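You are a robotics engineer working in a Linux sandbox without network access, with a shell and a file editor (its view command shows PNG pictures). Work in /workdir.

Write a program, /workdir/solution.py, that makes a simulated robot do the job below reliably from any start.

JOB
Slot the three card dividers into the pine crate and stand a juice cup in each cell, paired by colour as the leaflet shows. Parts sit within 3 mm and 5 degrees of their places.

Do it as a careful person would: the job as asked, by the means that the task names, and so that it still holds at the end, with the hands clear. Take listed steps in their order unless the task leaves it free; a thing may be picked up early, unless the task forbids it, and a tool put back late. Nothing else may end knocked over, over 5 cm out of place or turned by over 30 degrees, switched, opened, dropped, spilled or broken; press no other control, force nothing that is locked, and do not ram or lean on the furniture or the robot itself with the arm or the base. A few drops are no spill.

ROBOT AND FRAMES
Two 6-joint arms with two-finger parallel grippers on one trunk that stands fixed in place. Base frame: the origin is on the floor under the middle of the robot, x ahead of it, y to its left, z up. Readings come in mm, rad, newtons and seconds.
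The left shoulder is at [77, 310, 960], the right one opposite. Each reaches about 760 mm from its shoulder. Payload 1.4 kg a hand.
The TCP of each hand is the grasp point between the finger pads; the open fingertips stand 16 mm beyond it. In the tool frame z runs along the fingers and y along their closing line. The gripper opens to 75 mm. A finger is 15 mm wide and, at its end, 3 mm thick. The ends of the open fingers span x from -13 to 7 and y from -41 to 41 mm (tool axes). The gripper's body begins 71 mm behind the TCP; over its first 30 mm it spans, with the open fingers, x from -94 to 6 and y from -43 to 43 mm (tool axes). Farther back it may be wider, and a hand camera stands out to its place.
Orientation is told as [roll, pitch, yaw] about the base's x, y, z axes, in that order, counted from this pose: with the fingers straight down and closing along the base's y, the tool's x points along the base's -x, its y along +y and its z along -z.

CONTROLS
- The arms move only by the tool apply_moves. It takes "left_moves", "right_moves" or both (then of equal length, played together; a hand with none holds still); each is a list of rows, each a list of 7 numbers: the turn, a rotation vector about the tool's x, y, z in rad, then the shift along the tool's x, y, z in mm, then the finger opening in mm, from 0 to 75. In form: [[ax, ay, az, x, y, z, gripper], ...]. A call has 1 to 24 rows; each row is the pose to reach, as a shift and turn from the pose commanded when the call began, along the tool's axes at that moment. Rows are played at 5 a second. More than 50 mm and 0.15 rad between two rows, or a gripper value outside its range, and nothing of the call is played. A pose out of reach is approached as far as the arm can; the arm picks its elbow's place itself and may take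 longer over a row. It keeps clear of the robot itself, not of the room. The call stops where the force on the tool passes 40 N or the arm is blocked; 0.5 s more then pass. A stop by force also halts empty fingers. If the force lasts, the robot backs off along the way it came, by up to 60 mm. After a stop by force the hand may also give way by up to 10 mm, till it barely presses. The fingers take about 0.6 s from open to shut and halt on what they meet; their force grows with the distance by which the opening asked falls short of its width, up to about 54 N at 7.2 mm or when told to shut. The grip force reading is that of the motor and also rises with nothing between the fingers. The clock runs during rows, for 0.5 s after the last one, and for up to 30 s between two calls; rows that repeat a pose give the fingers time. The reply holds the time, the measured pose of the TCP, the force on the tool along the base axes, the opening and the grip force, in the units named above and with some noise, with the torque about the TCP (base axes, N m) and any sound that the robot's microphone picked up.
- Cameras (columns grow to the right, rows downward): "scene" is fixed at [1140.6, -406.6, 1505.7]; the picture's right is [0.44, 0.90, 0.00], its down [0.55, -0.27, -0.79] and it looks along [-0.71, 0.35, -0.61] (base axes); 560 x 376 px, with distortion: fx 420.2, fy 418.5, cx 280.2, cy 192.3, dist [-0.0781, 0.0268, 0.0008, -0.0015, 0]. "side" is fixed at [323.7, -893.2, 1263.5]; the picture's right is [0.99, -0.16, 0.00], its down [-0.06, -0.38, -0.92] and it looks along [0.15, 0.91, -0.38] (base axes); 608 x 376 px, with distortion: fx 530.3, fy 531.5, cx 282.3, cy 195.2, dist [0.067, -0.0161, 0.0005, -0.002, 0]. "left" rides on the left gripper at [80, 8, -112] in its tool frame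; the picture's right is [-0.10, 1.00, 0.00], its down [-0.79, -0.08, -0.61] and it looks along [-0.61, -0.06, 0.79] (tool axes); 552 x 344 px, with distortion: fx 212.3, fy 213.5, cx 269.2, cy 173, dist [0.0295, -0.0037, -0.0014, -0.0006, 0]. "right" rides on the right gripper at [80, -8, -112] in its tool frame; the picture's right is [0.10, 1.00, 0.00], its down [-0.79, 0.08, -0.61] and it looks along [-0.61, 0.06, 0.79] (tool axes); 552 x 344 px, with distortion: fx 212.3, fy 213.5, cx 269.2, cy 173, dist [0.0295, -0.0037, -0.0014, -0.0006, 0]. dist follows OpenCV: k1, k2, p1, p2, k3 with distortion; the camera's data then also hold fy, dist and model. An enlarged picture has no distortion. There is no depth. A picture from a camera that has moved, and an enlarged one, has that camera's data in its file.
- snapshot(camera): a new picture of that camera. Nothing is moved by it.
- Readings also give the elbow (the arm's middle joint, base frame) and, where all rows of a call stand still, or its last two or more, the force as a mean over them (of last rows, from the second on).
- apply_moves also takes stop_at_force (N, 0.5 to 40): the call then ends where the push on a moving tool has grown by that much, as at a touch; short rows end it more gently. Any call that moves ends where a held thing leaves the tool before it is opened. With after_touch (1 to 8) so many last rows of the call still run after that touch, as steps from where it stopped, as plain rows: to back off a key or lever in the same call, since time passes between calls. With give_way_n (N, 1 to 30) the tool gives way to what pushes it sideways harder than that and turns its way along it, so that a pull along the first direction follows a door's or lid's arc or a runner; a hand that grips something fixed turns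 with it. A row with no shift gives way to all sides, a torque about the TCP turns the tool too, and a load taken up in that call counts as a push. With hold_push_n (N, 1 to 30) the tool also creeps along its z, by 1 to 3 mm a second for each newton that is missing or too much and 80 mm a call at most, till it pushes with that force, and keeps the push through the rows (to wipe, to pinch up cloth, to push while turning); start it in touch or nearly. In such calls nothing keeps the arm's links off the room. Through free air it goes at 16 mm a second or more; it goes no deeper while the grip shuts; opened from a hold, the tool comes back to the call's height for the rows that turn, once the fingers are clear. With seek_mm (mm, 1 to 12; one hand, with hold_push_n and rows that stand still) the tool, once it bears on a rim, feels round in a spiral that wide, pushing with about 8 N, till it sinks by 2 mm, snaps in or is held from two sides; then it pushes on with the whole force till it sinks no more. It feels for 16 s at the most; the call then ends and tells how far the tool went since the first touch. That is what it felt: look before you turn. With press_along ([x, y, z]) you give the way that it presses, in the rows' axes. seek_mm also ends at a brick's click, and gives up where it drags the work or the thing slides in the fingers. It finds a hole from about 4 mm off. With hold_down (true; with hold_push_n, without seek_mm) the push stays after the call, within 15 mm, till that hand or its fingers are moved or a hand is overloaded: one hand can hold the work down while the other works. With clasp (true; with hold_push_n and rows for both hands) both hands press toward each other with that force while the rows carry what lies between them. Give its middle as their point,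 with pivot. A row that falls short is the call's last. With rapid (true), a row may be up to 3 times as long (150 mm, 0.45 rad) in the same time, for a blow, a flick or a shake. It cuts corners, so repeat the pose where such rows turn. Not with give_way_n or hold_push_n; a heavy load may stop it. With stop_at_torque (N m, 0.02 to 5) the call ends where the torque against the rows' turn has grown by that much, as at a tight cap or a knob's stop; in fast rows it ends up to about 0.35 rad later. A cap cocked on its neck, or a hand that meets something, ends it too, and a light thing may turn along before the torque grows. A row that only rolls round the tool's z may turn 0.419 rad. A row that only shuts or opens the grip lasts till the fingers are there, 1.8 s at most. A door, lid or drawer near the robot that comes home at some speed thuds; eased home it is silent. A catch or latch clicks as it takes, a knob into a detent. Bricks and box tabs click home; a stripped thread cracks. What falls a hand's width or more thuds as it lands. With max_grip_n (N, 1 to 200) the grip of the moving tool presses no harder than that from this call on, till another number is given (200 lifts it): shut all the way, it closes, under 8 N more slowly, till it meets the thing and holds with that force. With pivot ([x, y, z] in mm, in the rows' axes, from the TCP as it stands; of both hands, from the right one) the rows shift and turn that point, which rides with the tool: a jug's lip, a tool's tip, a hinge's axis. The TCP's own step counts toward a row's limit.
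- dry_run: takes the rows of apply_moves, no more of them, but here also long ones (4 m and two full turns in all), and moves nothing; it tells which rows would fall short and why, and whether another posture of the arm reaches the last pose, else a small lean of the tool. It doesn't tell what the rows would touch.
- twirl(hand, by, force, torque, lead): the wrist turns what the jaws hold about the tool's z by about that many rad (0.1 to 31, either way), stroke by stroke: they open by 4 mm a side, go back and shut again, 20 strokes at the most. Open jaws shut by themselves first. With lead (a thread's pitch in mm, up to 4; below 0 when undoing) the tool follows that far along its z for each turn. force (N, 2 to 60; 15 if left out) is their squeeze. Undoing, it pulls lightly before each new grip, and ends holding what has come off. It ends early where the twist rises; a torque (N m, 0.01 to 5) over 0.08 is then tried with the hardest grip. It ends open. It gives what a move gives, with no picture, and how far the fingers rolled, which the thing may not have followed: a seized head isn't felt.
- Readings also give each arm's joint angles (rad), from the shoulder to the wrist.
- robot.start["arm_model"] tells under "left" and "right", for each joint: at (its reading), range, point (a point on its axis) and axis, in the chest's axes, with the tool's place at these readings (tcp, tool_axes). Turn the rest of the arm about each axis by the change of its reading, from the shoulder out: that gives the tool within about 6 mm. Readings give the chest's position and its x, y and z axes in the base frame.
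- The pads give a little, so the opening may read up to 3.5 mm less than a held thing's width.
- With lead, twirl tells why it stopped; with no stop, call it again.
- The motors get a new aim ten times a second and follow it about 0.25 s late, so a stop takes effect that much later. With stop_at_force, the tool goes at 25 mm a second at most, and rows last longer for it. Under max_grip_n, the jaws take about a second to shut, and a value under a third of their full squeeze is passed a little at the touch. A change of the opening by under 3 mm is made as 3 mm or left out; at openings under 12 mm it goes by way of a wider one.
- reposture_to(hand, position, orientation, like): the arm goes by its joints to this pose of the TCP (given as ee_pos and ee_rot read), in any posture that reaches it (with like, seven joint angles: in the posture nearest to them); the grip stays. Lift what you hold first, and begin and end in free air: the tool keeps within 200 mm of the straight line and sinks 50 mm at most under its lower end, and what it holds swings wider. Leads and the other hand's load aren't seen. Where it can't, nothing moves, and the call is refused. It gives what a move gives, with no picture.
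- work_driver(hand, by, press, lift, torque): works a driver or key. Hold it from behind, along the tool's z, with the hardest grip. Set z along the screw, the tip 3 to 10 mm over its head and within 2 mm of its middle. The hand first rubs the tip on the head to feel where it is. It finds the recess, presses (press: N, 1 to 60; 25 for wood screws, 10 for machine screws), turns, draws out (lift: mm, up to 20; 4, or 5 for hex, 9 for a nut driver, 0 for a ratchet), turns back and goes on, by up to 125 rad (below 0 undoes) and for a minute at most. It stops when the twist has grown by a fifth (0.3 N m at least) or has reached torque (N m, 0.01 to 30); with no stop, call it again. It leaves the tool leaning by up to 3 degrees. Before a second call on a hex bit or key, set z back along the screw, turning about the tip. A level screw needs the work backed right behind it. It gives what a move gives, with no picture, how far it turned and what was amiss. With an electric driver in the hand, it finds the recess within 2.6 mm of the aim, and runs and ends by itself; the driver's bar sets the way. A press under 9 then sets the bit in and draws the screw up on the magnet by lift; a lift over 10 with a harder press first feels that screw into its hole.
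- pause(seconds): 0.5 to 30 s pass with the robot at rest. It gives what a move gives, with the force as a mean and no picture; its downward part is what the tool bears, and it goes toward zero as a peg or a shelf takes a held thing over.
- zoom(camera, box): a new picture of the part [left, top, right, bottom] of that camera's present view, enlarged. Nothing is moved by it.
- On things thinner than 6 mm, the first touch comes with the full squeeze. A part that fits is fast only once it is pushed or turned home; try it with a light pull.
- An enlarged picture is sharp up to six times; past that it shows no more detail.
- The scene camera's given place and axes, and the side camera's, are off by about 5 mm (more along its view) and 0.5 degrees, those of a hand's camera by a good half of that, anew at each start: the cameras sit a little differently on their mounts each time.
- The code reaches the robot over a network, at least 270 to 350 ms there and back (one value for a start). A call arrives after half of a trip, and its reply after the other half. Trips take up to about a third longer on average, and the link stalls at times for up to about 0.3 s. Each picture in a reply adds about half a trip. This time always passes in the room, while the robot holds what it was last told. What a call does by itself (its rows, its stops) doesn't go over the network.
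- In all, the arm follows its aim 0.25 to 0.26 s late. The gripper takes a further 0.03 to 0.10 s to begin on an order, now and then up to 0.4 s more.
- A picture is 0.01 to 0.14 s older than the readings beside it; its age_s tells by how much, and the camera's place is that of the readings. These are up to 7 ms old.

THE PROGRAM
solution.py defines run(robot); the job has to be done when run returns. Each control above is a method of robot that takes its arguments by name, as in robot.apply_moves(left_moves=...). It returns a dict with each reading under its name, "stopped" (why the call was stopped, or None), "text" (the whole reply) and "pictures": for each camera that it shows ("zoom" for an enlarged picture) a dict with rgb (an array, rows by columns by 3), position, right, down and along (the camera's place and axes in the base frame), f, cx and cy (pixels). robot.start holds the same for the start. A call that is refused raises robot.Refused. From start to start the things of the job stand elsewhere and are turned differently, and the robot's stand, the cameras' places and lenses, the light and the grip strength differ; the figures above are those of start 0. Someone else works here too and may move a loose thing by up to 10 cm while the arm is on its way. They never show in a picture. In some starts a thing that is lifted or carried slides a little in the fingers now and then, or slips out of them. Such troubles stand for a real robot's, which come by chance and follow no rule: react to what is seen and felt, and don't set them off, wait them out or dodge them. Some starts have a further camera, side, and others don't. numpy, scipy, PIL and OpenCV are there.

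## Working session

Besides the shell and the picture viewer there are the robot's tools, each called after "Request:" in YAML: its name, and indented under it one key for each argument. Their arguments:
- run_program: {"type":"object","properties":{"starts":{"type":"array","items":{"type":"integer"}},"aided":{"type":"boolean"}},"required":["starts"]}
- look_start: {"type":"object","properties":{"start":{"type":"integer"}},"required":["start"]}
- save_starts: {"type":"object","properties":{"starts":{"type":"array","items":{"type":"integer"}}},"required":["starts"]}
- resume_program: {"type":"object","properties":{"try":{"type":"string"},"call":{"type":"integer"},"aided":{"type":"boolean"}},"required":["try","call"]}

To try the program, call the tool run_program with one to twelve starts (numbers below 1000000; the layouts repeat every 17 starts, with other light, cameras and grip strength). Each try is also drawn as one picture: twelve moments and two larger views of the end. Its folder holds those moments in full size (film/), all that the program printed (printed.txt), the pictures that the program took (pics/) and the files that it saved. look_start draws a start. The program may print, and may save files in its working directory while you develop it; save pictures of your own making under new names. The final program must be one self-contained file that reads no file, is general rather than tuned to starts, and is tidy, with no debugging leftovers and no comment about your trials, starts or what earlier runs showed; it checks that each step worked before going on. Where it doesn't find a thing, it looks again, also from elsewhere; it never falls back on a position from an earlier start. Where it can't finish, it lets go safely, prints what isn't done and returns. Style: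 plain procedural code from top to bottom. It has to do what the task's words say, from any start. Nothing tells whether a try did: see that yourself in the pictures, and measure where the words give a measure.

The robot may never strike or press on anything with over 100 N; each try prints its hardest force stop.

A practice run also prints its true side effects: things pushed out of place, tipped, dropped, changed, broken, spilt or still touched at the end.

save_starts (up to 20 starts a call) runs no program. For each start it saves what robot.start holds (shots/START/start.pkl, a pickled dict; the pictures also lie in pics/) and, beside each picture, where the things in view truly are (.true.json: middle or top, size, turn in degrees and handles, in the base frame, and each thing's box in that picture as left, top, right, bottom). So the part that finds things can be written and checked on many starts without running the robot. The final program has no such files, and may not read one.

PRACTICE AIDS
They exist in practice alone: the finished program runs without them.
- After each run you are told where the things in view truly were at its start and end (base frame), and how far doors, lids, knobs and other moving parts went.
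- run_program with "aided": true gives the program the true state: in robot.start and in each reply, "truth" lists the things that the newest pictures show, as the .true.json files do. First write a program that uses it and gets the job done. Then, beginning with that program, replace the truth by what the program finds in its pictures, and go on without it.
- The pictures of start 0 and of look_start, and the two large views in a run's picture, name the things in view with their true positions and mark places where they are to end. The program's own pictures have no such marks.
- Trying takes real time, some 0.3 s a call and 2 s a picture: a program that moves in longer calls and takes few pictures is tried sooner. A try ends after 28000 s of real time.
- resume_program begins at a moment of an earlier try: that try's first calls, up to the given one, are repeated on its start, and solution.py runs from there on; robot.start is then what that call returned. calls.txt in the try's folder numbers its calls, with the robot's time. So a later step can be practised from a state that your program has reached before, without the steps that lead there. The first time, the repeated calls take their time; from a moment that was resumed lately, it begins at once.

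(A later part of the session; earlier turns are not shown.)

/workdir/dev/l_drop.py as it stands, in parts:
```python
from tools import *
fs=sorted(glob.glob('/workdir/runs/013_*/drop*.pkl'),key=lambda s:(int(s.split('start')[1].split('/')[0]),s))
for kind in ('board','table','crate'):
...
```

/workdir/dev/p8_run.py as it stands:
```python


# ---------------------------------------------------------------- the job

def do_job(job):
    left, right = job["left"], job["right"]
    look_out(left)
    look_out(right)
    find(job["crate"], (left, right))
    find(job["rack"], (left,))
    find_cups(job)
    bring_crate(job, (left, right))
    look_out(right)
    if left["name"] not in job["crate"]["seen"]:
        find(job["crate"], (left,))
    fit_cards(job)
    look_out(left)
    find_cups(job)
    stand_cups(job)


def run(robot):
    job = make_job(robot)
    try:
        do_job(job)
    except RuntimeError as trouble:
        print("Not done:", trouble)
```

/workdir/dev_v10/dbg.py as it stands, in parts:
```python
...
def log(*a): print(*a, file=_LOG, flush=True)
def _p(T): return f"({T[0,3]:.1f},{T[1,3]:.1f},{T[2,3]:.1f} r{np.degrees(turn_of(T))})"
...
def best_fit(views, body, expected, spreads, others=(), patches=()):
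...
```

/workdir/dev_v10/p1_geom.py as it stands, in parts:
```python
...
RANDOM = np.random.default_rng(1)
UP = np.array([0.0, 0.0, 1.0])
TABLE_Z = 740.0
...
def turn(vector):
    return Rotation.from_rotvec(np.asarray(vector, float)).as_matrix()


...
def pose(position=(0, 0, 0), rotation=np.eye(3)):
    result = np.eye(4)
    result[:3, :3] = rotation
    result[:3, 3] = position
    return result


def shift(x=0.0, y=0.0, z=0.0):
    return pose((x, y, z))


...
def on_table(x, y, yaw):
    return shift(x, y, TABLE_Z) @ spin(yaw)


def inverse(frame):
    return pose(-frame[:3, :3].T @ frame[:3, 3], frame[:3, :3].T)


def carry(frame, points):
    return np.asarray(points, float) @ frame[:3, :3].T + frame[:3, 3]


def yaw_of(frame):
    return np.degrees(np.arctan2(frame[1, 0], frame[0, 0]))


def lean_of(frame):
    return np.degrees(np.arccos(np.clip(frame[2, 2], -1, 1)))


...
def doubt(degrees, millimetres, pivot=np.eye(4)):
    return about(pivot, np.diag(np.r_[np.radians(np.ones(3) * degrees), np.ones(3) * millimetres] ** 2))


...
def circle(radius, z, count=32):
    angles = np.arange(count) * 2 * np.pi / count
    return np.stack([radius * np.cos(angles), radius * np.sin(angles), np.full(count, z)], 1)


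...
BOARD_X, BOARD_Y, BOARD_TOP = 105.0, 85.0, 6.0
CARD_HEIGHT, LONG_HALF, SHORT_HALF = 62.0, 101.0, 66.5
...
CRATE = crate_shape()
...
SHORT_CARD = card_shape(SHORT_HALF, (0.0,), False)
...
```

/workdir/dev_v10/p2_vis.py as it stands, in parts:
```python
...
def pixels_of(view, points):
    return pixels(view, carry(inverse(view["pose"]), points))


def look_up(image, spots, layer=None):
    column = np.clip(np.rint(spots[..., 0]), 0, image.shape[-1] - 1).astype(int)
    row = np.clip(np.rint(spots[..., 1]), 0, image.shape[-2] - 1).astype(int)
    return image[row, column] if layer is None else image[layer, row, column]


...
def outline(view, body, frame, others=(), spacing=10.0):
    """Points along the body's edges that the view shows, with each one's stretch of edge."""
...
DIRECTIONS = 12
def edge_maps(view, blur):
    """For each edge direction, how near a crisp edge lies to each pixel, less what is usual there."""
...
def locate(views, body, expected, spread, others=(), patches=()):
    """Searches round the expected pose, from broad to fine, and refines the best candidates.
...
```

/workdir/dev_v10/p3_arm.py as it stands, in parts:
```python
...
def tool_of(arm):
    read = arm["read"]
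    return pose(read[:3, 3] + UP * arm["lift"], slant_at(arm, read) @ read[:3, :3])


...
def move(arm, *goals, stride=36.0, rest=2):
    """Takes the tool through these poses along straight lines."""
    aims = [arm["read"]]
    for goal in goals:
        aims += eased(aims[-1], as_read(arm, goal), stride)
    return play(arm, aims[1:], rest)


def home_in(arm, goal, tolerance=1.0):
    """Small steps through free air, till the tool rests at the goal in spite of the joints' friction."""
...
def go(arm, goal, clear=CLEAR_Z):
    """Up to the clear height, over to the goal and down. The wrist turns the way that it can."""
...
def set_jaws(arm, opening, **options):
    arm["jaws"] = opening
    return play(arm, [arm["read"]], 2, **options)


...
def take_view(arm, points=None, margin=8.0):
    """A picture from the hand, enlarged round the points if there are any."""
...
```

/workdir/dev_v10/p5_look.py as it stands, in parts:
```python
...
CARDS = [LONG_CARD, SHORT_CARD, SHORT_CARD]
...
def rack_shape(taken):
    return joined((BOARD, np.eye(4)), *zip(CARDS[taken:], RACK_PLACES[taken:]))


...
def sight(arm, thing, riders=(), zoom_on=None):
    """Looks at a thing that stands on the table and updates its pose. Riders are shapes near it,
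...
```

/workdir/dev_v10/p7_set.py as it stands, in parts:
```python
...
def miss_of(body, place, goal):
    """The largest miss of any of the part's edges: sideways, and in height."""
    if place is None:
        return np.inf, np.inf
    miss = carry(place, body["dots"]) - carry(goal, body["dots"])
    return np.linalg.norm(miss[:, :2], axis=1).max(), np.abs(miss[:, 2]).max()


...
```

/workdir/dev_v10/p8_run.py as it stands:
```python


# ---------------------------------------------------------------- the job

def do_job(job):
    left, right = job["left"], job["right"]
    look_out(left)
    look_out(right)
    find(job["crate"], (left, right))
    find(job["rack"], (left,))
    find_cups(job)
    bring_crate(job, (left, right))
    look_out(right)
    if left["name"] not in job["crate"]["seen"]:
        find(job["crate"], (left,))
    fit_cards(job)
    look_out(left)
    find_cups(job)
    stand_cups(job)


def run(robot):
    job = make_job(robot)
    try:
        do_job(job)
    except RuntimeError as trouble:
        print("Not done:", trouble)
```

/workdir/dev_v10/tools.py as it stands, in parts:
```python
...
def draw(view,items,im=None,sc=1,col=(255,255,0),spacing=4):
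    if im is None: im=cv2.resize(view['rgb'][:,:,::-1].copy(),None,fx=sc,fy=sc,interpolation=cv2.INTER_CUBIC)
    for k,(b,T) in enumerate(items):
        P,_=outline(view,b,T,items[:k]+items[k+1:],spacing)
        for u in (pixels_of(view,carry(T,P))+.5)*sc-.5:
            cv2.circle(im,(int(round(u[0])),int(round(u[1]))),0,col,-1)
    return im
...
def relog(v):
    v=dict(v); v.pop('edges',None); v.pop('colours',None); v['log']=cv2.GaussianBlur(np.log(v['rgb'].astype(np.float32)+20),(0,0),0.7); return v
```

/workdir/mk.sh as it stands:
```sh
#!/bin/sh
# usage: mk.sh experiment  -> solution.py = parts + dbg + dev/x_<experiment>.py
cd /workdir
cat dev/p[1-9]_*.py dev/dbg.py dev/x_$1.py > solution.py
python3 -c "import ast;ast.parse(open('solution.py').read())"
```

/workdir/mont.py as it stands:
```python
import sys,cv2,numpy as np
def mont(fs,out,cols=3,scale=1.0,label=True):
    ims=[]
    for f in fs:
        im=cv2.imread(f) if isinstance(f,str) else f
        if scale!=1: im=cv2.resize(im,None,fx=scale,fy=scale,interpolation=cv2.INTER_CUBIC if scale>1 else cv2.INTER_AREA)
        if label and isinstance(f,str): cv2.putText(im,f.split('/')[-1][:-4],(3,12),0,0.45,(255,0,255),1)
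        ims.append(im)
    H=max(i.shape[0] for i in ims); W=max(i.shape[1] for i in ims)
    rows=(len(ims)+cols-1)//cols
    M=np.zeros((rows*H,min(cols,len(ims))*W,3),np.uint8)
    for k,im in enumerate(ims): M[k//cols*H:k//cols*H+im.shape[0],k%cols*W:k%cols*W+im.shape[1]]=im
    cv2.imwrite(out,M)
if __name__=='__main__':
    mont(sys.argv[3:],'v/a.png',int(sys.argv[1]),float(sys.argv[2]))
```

View /workdir/v/board.png

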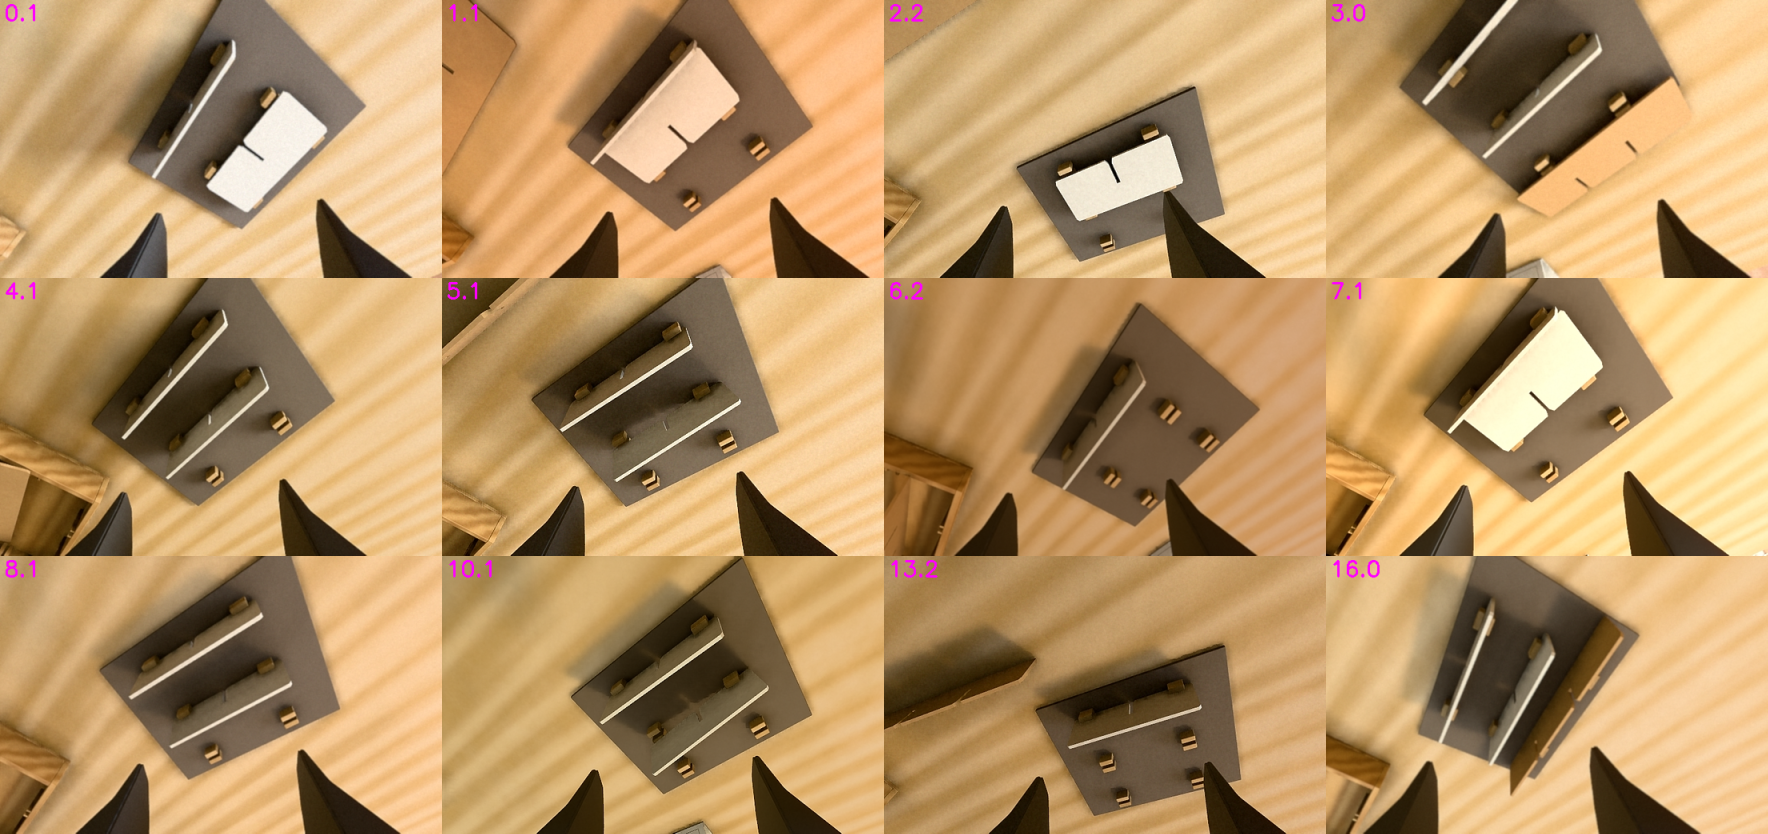

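```bash
cd /workdir && python3 -c "
import cv2,numpy as np
a=cv2.imread('v/table.png');b=cv2.imread('v/crate.png');cv2.imwrite('v/a.png',np.vstack([a,b]))"
```

```text
(no output)
```

View /workdir/v/a.png

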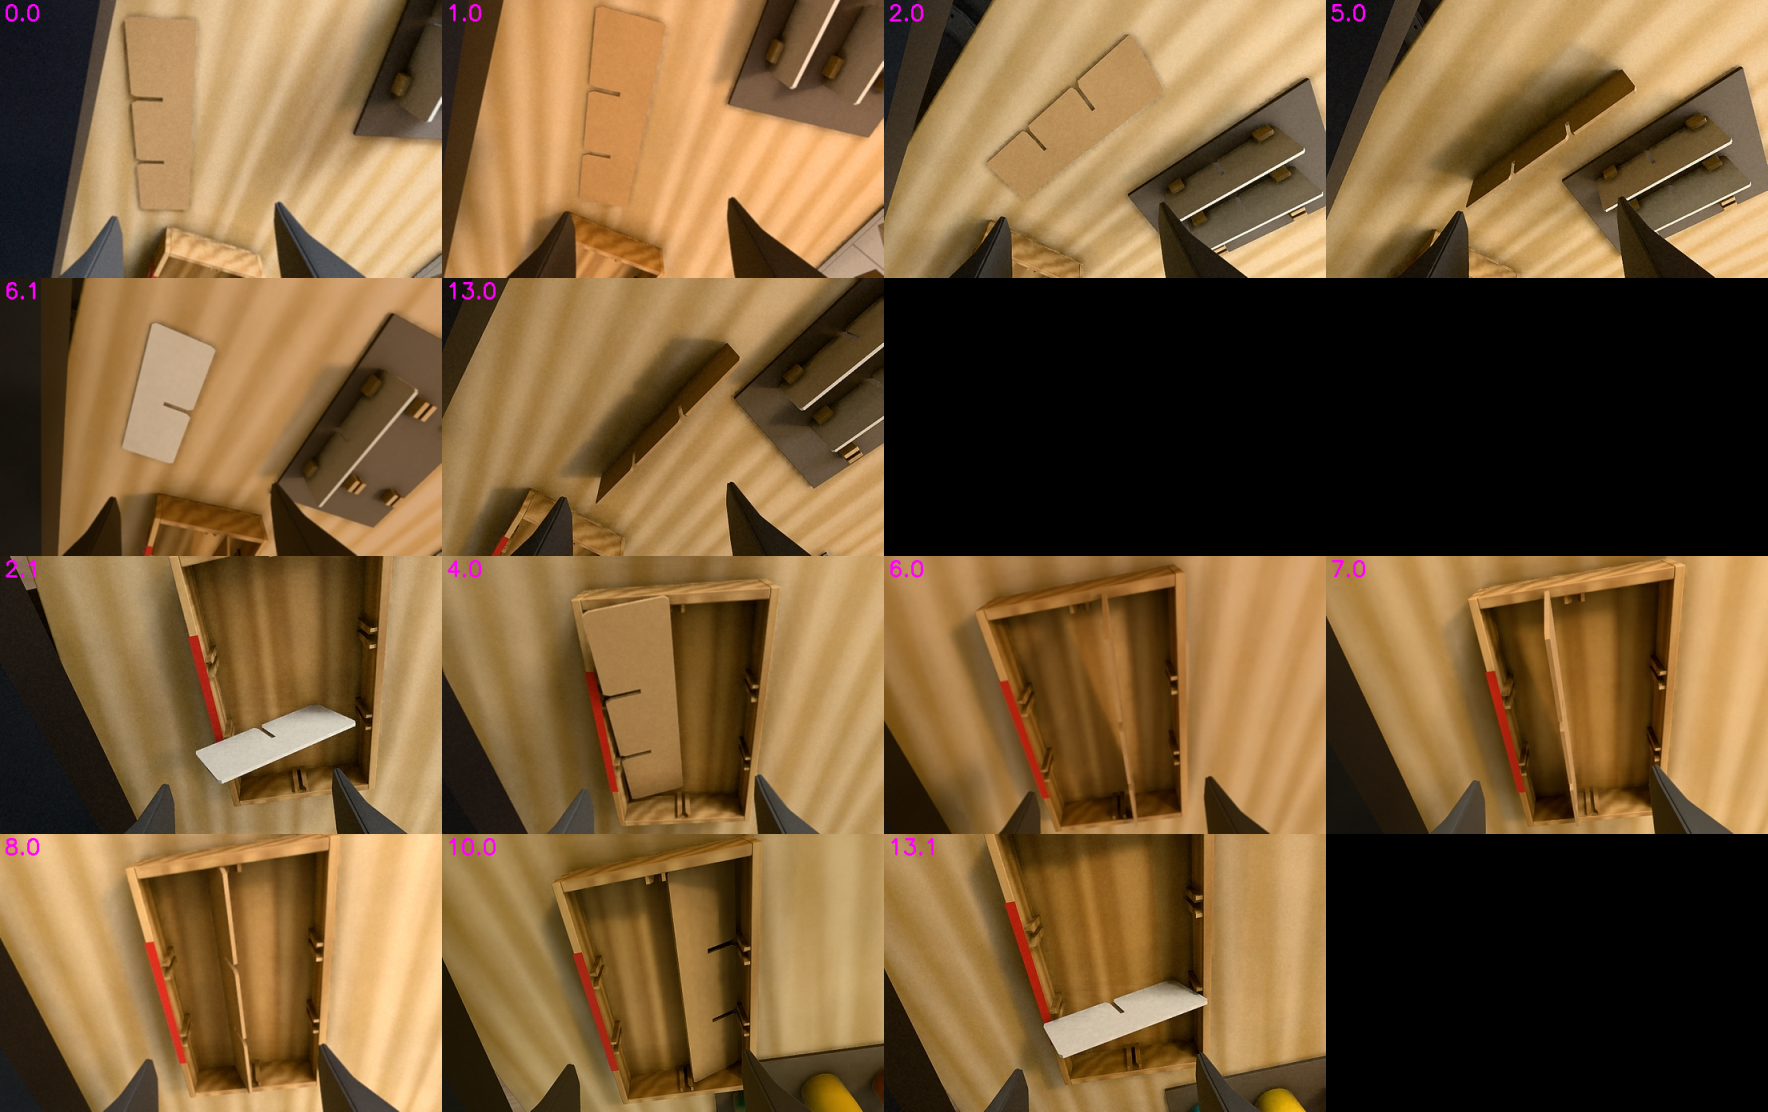

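```bash
cd /workdir && tail -1 runs/013_start0/calls.txt && cat > dev/x_pinch0.py <<'EOF'

def tr():
    for th in _TRUTH.get('now', []):
        if 'short' in str(th) and th['tilt'] > 5: log('   ', th)
def do_job(job):
    global _KEEP
    _KEEP = True
    arm, rack = job["left"], job["rack"]
    rack["body"] = rack_shape(2)
    rack["pose"] = on_table(470, 437, -70)
    arm["jaws"] = 75.0
    place = shift(0.9, 0.6, 23.5) @ pose(rotation=turn((np.radians(-90), 0, 0)))
    R = np.array([[-1, 0, 0], [0, 0, 1], [0, 1, 0.]]).T
    grip = pose((20, -7, 31), R)
    go(arm, rack["pose"] @ place @ grip @ shift(z=-90))
    for back in (35, 0):
        v = sight(arm, rack, [(SHORT_CARD, place)])
        fit = best_fit([v], SHORT_CARD, rack["pose"] @ place, [doubt(2, 3)], [(rack["body"], rack["pose"])])
        place = inverse(rack["pose"]) @ fit["pose"]
        log('place', _p(place))
        home_in(arm, rack["pose"] @ place @ grip @ shift(z=-back), 1.0)
    take_view(arm); tr()
    set_jaws(arm, 0.0, max_grip_n=2)
    take_view(arm); tr()
    move(arm, shift(z=40) @ tool_of(arm), stride=8)
    log('opening', arm['opening'])
    take_view(arm); tr()
    set_jaws(arm, 0.0, max_grip_n=5)
    take_view(arm); tr()
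    move(arm, shift(z=-38) @ tool_of(arm), stride=8)
    for f in (10, 20, 200):
        set_jaws(arm, 0.0, max_grip_n=f)
    log(_TRUTH['last']['text'][:300])
    take_view(arm); tr()
    set_jaws(arm, 75.0)
    move(arm, shift(z=60) @ tool_of(arm), stride=8)
    take_view(arm); tr()
EOF
./mk.sh pinch0
```

```text
81 157.6 s zoom
```

Request:
resume_program:
  try: "013_start0"
  call: 81
  aided: true

```text
start 0: the program ran to its end; ended at 206 s after 31 calls; force stops 0; side effects: none; picture: runs/014_start0/film.png
truly, at the start (base frame, mm): pine cup crate middle [556.0, 158.0, 766.0], turned -100.0 degrees; long divider middle [521.0, 455.0, 777.0], turned -70.0 degrees; short divider middle [408.0, 414.0, 777.0], turned -70.0 degrees; short divider middle [464.0, 435.0, 777.0], turned -70.0 degrees; juice cup middle [543.0, -272.0, 790.0], turned -90.0 degrees; juice cup middle [458.0, -184.0, 790.0], turned -90.0 degrees; juice cup middle [629.0, -272.0, 790.0], turned -90.0 degrees; juice cup middle [544.0, -184.0, 790.0], turned -90.0 degrees; juice cup middle [457.0, -272.0, 790.0], turned -90.0 degrees; juice cup middle [630.0, -184.0, 790.0], turned -90.0 degrees; divider board middle [464.0, 435.0, 751.0], turned -70.0 degrees
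truly, at the end (base frame, mm): pine cup crate middle [353.0, -2.0, 766.0], turned -90.0 degrees; long divider middle [230.0, 228.0, 741.0], turned -69.0 degrees; short divider middle [414.0, 416.0, 777.0], turned -70.0 degrees; short divider middle [505.0, 450.0, 763.0], turned -70.0 degrees; juice cup middle [543.0, -272.0, 790.0], turned -90.0 degrees; juice cup middle [458.0, -184.0, 790.0], turned -90.0 degrees; juice cup middle [629.0, -272.0, 790.0], turned -90.0 degrees; juice cup middle [544.0, -184.0, 790.0], turned -90.0 degrees; juice cup middle [457.0, -272.0, 790.0], turned -90.0 degrees; juice cup middle [630.0, -184.0, 790.0], turned -90.0 degrees; divider board middle [470.0, 437.0, 751.0], turned -70.0 degrees; cup board middle [544.0, -228.0, 743.0], turned -90.0 degrees
```

```bash
cd /workdir && cat runs/014_start0/log.txt | cut -c1-200; python3 mont.py 3 1.0 $(ls runs/014_start0/pics/*left.png | tail -6)
```

```text
      f1 c6 m0.59 col0.11 n180 d[-0.6 -1.5 -0.3][ 3.9 -0.8 -3.1]
    sight left dividers' board OK (471,437,740 y-70.3) tool(507,428,865 h-70 t2) slant[ 1.5 -0.5  0. ] lift2.9
      f2 c6 m0.74 col0.00 n86 d[0.4 0.1 0.8][-1.  -3.4  0.5]
place (-0.1,1.1,26.9 r[-89.6   0.7   0.6])
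    home c13 True miss[-0.  -0.1 -0.1  0.4  0.  -0.6] reach45
      f3 c14 m0.61 col0.09 n209 d[-1.2  0.3 -0.1][0.2 1.1 1. ]
    sight left dividers' board OK (473,437,740 y-70.5) tool(508,427,808 h-70 t2) slant[ 1.3 -1.7  0. ] lift2.7
      f4 c14 m0.77 col0.00 n88 d[-0.4 -0.2 -1.5][-1.5  1.  -0.6]
place (-1.6,0.5,26.0 r[-90.   -0.6  -0.4])
    home c16 True miss[-0.1 -0.  -0.2  0.1 -0.5  0.7] reach42
    {'name': 'short divider', 'centre': [500.0, 447.0, 763.0], 'size': [133.0, 3.0, 62.0], 'yaw': -70.0, 'tilt': 90, 'foot_top_z': [762.0, 765.0]}
  jaws left 0.0 -> 62.2 c18 grip 1.5 F[2.5 0.  1.5]
    {'name': 'short divider', 'centre': [502.0, 448.0, 763.0], 'size': [133.0, 3.0, 62.0], 'yaw': -69.0, 'tilt': 90, 'foot_top_z': [762.0, 765.0]}
opening 62.2
    {'name': 'short divider', 'centre': [504.0, 449.0, 799.0], 'size': [133.0, 3.0, 62.0], 'yaw': -69.0, 'tilt': 90, 'foot_top_z': [797.0, 800.0]}
  jaws left 0.0 -> 61.9 c22 grip 4.9 F[-1.  -1.  -1.8]
    {'name': 'short divider', 'centre': [503.0, 449.0, 800.0], 'size': [133.0, 3.0, 62.0], 'yaw': -70.0, 'tilt': 90, 'foot_top_z': [799.0, 802.0]}
  jaws left 0.0 -> 61.8 c25 grip 9.8 F[ 0.6  0.5 -0.7]
  jaws left 0.0 -> 61.4 c26 grip 20.4 F[-4.2 -1.2  0. ]
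  jaws left 0.0 -> 61.3 c27 grip 52.9 F[-3.4 -1.   0.9]
time: 200.0
left_ee_pos: [512.1, 431.3, 773.3]
left_ee_rot: [-0.024, -0.037, -1.232]
left_wrist_force: [-3.4, -1.0, 0.9]
left_mean force: [-4.19, -1.03, 0.56]
left_moment: [0.04, -0.01, -0.01]
left_opening: 61.3
left_grip_force: 52.9
left_joint angles: [-0.204, 1.005, 0.0, 1.155, 1.0, 1.531, -1.438]
    {'name': 'short divider', 'centre': [505.0, 450.0, 767.0], 'size': [133.0, 3.0, 62.0], 'yaw': -70.0, 'tilt': 90, 'foot_top_z': [765.0, 769.0]}
  jaws left 75.0 -> 75.0 c29 grip 0.0 F[ 1.7 -0.2  0.9]
    {'name': 'short divider', 'centre': [505.0, 450.0, 763.0], 'size': [133.0, 3.0, 62.0], 'yaw': -70.0, 'tilt': 90, 'foot_top_z': [762.0, 765.0]}
end t=226 calls 31 fits 4
```

View /workdir/v/a.png

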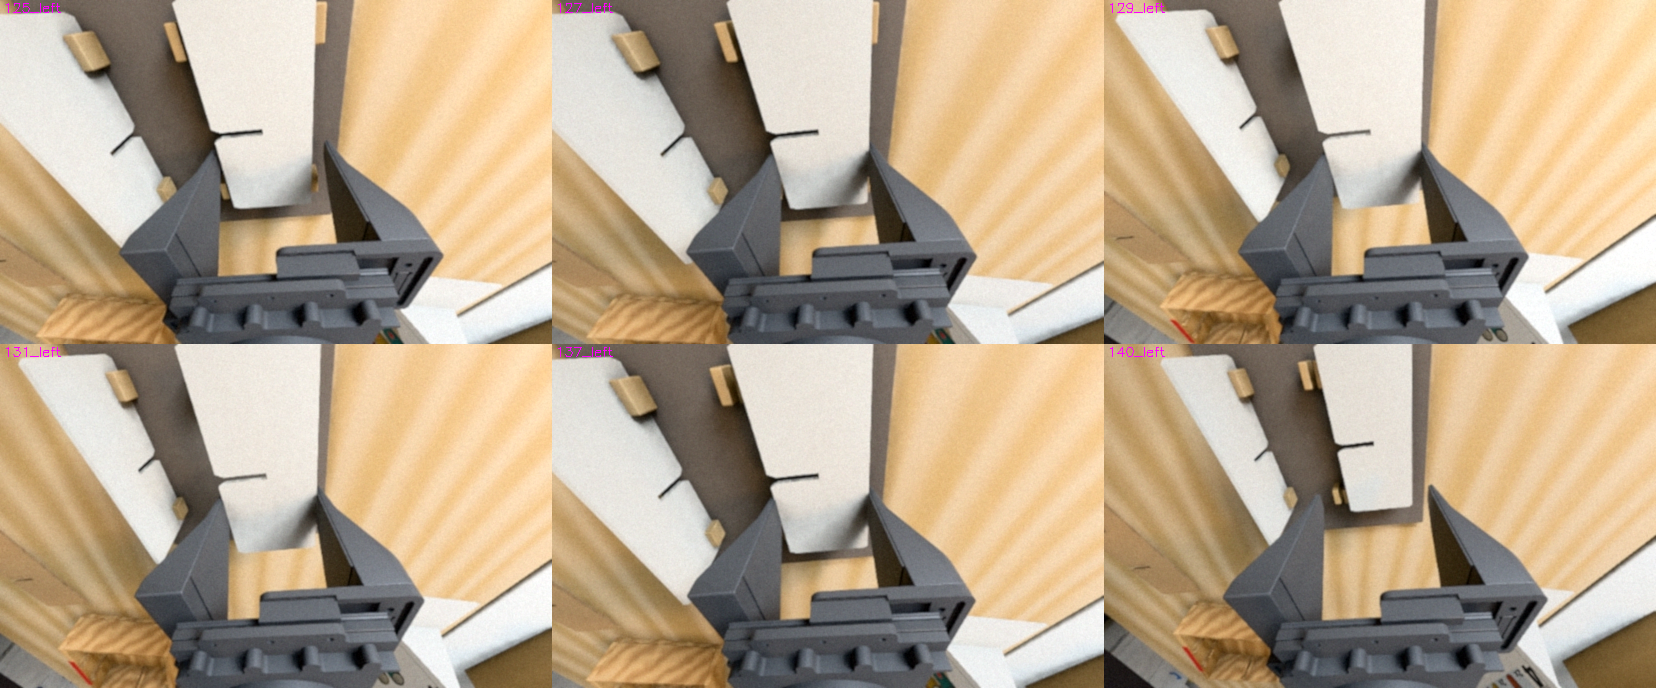

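```bash
cd /workdir/dev && git init -q . 2>/dev/null; git mv -f p8_run.py p9_run.py 2>/dev/null || mv p8_run.py p9_run.py; cat > p8_lost.py <<'EOF'


# ---------------------------------------------------------------- a divider that has slipped out

def blanked(view, things):
    """The view without the edges of these known things."""
    known = np.zeros(view["free"].shape, np.uint8)
    for body, frame in things:
        for spot in np.rint(pixels_of(view, carry(frame, outline(view, body, frame, (), 3.0)[0]))).astype(int):
            cv2.circle(known, tuple(map(int, spot)), 2, 1, -1)
    return {key: view[key] for key in view if key != "edges"} | dict(free=view["free"] & (known == 0))


def resting_poses(body, guesses):
    """Rotations and middles of a card, for rows of x, y, height of its lowest corner, yaw, slope and lean."""
    turns = Rotation.from_euler("ZYX", guesses[:, 3:], degrees=True).as_matrix()
    below = np.abs(turns[:, 2]) @ (body["half"], 1.5, CARD_HEIGHT / 2)
    return turns, guesses[:, :3] + UP * below[:, None]


def outline_merit(views, body, guesses, blur):
    """How well the card's four sides lie on edges of the pictures."""
    turns, middles = resting_poses(body, guesses)
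    ends = np.array([(1, 0, 1), (-1, 0, 1), (-1, 0, -1), (1, 0, -1)]) * (body["half"], 0, CARD_HEIGHT / 2)
    ends = ends @ turns.transpose(0, 2, 1) + middles[:, None]
    side = np.repeat(np.arange(4), (10, 5, 10, 5))
    share = np.concatenate([(np.arange(n) + 0.5) / n for n in (10, 5, 10, 5)]).astype(np.float32)
    merit = 0
    for view in views:
        spots = pixels_of(view, ends).astype(np.float32)
        along = np.roll(spots, -1, axis=1) - spots
        layer = np.rint(np.arctan2(-along[..., 0], along[..., 1]) / np.pi * DIRECTIONS).astype(int) % DIRECTIONS
        merit += look_up(edge_maps(view, blur), spots[:, side] + along[:, side] * share[:, None], layer[:, side]).mean(1)
    return merit / len(views)


def spot_card(views, body, near, reach, things):
    """The best fit of a card that fell from this pose, among things that are known."""
    views, count = [blanked(view, things) for view in views], 40000
    pool = np.zeros((0, 7))
    for _ in range(15):
        guesses = np.c_[RANDOM.normal(near[:2, 3], reach, (count, 2)),
                        TABLE_Z + RANDOM.choice([0, BOARD_TOP, BOARD_TOP, 22], count),
                        RANDOM.normal(yaw_of(near), reach / 4, count),
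                        RANDOM.uniform(-28, 28, count) * (RANDOM.random(count) < 0.5),
                        RANDOM.uniform(-90, 90, count)]
        pool = np.r_[pool, np.c_[guesses, outline_merit(views, body, guesses, 3.0)]]
        pool = pool[np.argsort(-pool[:, 6])[:1500]]
    for keep, step, blur in ((1500, 1.0, 3.0), (700, 0.7, 3.0), (400, 0.5, 1.6), (250, 0.35, 1.6), (150, 0.2, 1.6)):
        guesses = pool[np.argsort(-pool[:, 6])[:keep], :6]
        for _ in range(2):
            brood = guesses[:, None] + RANDOM.normal(0, step * np.array([3, 3, 3, 2, 2, 5]), (keep, 20, 6))
            brood[:, 0] = guesses
            merit = outline_merit(views, body, brood.reshape(-1, 6), blur).reshape(keep, 20)
            guesses = brood[np.arange(keep), merit.argmax(1)]
        pool = np.c_[guesses, merit.max(1)]
    frames = []
    for rotation, middle in zip(*resting_poses(body, pool[np.argsort(-pool[:, 6]), :6])):
        frame = pose(middle, rotation)
        if len(frames) < 4 and all(max(miss_of(body, frame, other)) > 8 for other in frames):
            frames.append(frame)
    fits = [locate(views, body, frame @ pose(rotation=turn((flip, 0, 0))) @ shift(z=-CARD_HEIGHT / 2),
                   doubt(1.5, 2, shift(z=CARD_HEIGHT / 2)), things) for frame in frames for flip in (0, np.pi)]
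    return max(fits, key=lambda fit: fit["match"]), fits, pool[:, 6].max()
EOF
cat > t_drop.py <<'EOF'
from tools import *
fs=sorted(glob.glob('/workdir/runs/013_*/drop*.pkl'),key=lambda s:(int(s.split('start')[1].split('/')[0]),s))
ims=[]
for f in fs:
    d=pickle.load(open(f,'rb')); tag=f.split('start')[1].replace('/drop','.')[:-4]
    if len(sys.argv)>1 and tag not in sys.argv[1:] and d['kind'] not in sys.argv[1:]: continue
    ts=[t for t in d['truth'] if 'divider' in t['name'] and 'board' not in t['name']]
    t=min(ts,key=lambda t:np.hypot(t['centre'][0]-d['at'][0,3],t['centre'][1]-d['at'][1,3])+(0 if (t['size'][0]>150)==(d['k']==0) else 999)+(50 if t['tilt']==0 and t['centre'][2]==777 else 0))
    name='pine cup crate' if d['kind']=='crate' else 'divider board'
    tt=[x for x in d['truth'] if x['name']==name]
    body,A=(CRATE,d['crate']) if d['kind']=='crate' else (rack_shape(d['k']+1),d['rack'])
    A0=on_table(tt[0]['centre'][0],tt[0]['centre'][1],tt[0]['yaw']) if tt else A
    views=[];ms=[]
    for v in d['views']:
        v=relog(v); piv=pose(carry(inverse(A),v['pose'][:3,3]-(0,0,100)))
        fit=best_fit([v],body,A,[(doubt(3,7,piv)+doubt((.1,.1,3),(6,6,.1)))*s for s in (1,2.5)],(),(crate_patches if d['kind']=='crate' else rack_patches)(v))
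        ms.append(round(fit['match'],2))
        if fit['match']>0.45 and fit['count']>60: v['pose']=A0@inverse(fit['pose'])@v['pose']; views.append(v)
    if not views: print(tag,'no views',ms); continue
    t0=time.time()
    card=CARDS[d['k']]
    fit,fits,m=spot_card(views,card,A0@inverse(A)@d['at'],35,[(body,A0)])
    c=carry(fit['pose'],(0,0,31))
    print(tag,d['kind'],ms,'err',(c-t['centre']).round(1),'lean %.0f/%d'%(lean_of(fit['pose']),t['tilt']),'merit %.2f'%m,'match',np.array([x['match'] for x in fits]),fit['count'],'%.0fs'%(time.time()-t0),flush=True)
    im=draw(views[0],[(card,fit['pose'])],col=(255,0,0),spacing=2); cv2.putText(im,tag,(5,25),0,0.9,(255,0,255),2); ims.append(im)
mont(ims,'/workdir/v/a.png',4,0.8)
EOF
python3 t_drop.py
```

```text
0.0 table [np.float64(0.69), np.float64(0.6), np.float64(0.64)] err [-2.1  1.4  2.9] lean 91/90 merit 0.32 match [0.48 0.37 0.4  0.49 0.48 0.39 0.4  0.4 ] 253 4s
0.1 board [np.float64(0.61), np.float64(0.6), np.float64(0.61)] err [-1.5  0.8  2.6] lean 87/90 merit 0.46 match [0.61 0.67 0.66 0.6  0.54 0.5  0.51 0.55] 246 5s
1.0 table [np.float64(0.7), np.float64(0.73), np.float64(0.67)] err [-0.3 -0.   3.3] lean 99/90 merit 0.36 match [0.51 0.42 0.43 0.51 0.52 0.43 0.44 0.52] 397 5s
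1.1 board [np.float64(0.63), np.float64(0.61), np.float64(0.58)] err [1.8 0.3 2.4] lean 77/83 merit 0.31 match [0.69 0.59 0.57 0.67 0.57 0.66 0.54 0.48] 151 4s
2.0 table [np.float64(0.75), np.float64(0.72), np.float64(0.82)] err [-0.4  0.8  5.2] lean 90/90 merit 0.43 match [0.57 0.47 0.46 0.57 0.57 0.48 0.45 0.55] 386 4s
2.1 crate [np.float64(0.63), np.float64(0.67), np.float64(0.68)] err [ 0.1 -0.5  0.4] lean 28/28 merit 0.36 match [0.78 0.68 0.78 0.68 0.46 0.47 0.5  0.5 ] 226 4s
2.2 board [np.float64(0.74), np.float64(0.74), np.float64(0.7)] err [0.1 0.8 1.1] lean 89/90 merit 0.42 match [0.64 0.72 0.72 0.64 0.55 0.52 0.65 0.57] 247 4s
3.0 board [np.float64(0.49), np.float64(0.6), np.float64(0.51)] err [-0.7 -0.3  2.9] lean 111/112 merit 0.32 match [0.4  0.51 0.5  0.39 0.38 0.48 0.34 0.4 ] 330 5s
4.0 crate [np.float64(0.49), np.float64(0.61), np.float64(0.56)] err [ 0.5  0.5 -1.8] lean 77/76 merit 0.35 match [0.65 0.56 0.59 0.65 0.64 0.51 0.66 0.59] 384 5s
4.1 board [np.float64(0.62), np.float64(0.65), np.float64(0.66)] err [11.  -3.4  1.5] lean 21/0 merit 0.42 match [0.53 0.49 0.49 0.45 0.49 0.48 0.59 0.57] 195 4s
5.0 table [np.float64(0.75), np.float64(0.63), np.float64(0.75)] err [-0.3  2.2  2.7] lean 179/1 merit 0.34 match [0.47 0.48 0.41 0.45 0.47 0.39 0.46 0.46] 320 5s
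5.1 board [np.float64(0.74), np.float64(0.76), np.float64(0.75)] err [14.5 -1.8  4.6] lean 30/8 merit 0.42 match [0.7  0.68 0.63 0.6  0.65 0.64 0.61 0.6 ] 211 4s
6.0 crate [np.float64(0.68), np.float64(0.58), np.float64(0.6)] err [ 0.3 -0.1  0. ] lean 14/14 merit 0.29 match [0.64 0.59 0.65 0.58 0.64 0.58 0.46 0.49] 370 4s
6.1 table [np.float64(0.71), np.float64(0.78), np.float64(0.7)] err [-3.4  0.5  3.7] lean 93/90 merit 0.52 match [0.66 0.49 0.43 0.55 0.54 0.44] 272 4s
6.2 board [np.float64(0.71), np.float64(0.77), np.float64(0.67)] err [13.8  2.1  5.7] lean 28/1 merit 0.50 match [0.49 0.46 0.42 0.41 0.44 0.43 0.44 0.43] 193 4s
7.0 crate [np.float64(0.66), np.float64(0.64), np.float64(0.55)] err [-0.4 -0.8 -0.5] lean 14/14 merit 0.29 match [0.74 0.7  0.74 0.7  0.74 0.7  0.74 0.69] 368 4s
7.1 board [np.float64(0.57), np.float64(0.52), np.float64(0.54)] err [0.1 0.2 1.9] lean 85/83 merit 0.26 match [0.46 0.6  0.33 0.33 0.38 0.36 0.52 0.34] 162 4s
8.0 crate [np.float64(0.63), np.float64(0.65), np.float64(0.57)] err [-0.6 -0.1  0.3] lean 15/16 merit 0.29 match [0.72 0.66 0.71 0.65 0.71 0.58 0.72 0.6 ] 383 5s
8.1 board [np.float64(0.69), np.float64(0.64), np.float64(0.69)] err [13.9 -6.   2.1] lean 27/1 merit 0.48 match [0.64 0.62 0.55 0.53 0.58 0.56 0.6  0.59] 200 4s
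10.0 crate [np.float64(0.7), np.float64(0.77), np.float64(0.69)] err [-0.6 -0.8 -0.2] lean 120/120 merit 0.25 match [0.52 0.68 0.61 0.78 0.48 0.64 0.62 0.78] 317 5s
10.1 board [np.float64(0.78), np.float64(0.82), np.float64(0.78)] err [11.   4.3  6. ] lean 29/8 merit 0.50 match [0.61 0.59 0.58 0.57 0.7  0.67 0.62 0.61] 195 4s
13.0 table [np.float64(0.81), np.float64(0.81), np.float64(0.85)] err [ 0.4 -0.9 -0.3] lean 0/0 merit 0.40 match [0.64 0.6  0.62 0.57 0.61 0.56 0.56 0.59] 368 4s
13.1 crate [np.float64(0.63), np.float64(0.67), np.float64(0.63)] err [-0.5 -0.4  0.2] lean 22/22 merit 0.32 match [0.79 0.68 0.55 0.55 0.51 0.5  0.5  0.5 ] 235 5s
13.2 board [np.float64(0.81), np.float64(0.79), np.float64(0.79)] err [12.2  1.1  1.9] lean 25/1 merit 0.47 match [0.69 0.67 0.68 0.65 0.63 0.59 0.62 0.62] 201 4s
16.0 board [np.float64(0.61), np.float64(0.51), np.float64(0.53)] err [-1.   1.3  4.1] lean 2/0 merit 0.31 match [0.49 0.47 0.49 0.45 0.46 0.47 0.45 0.38] 331 4s
```

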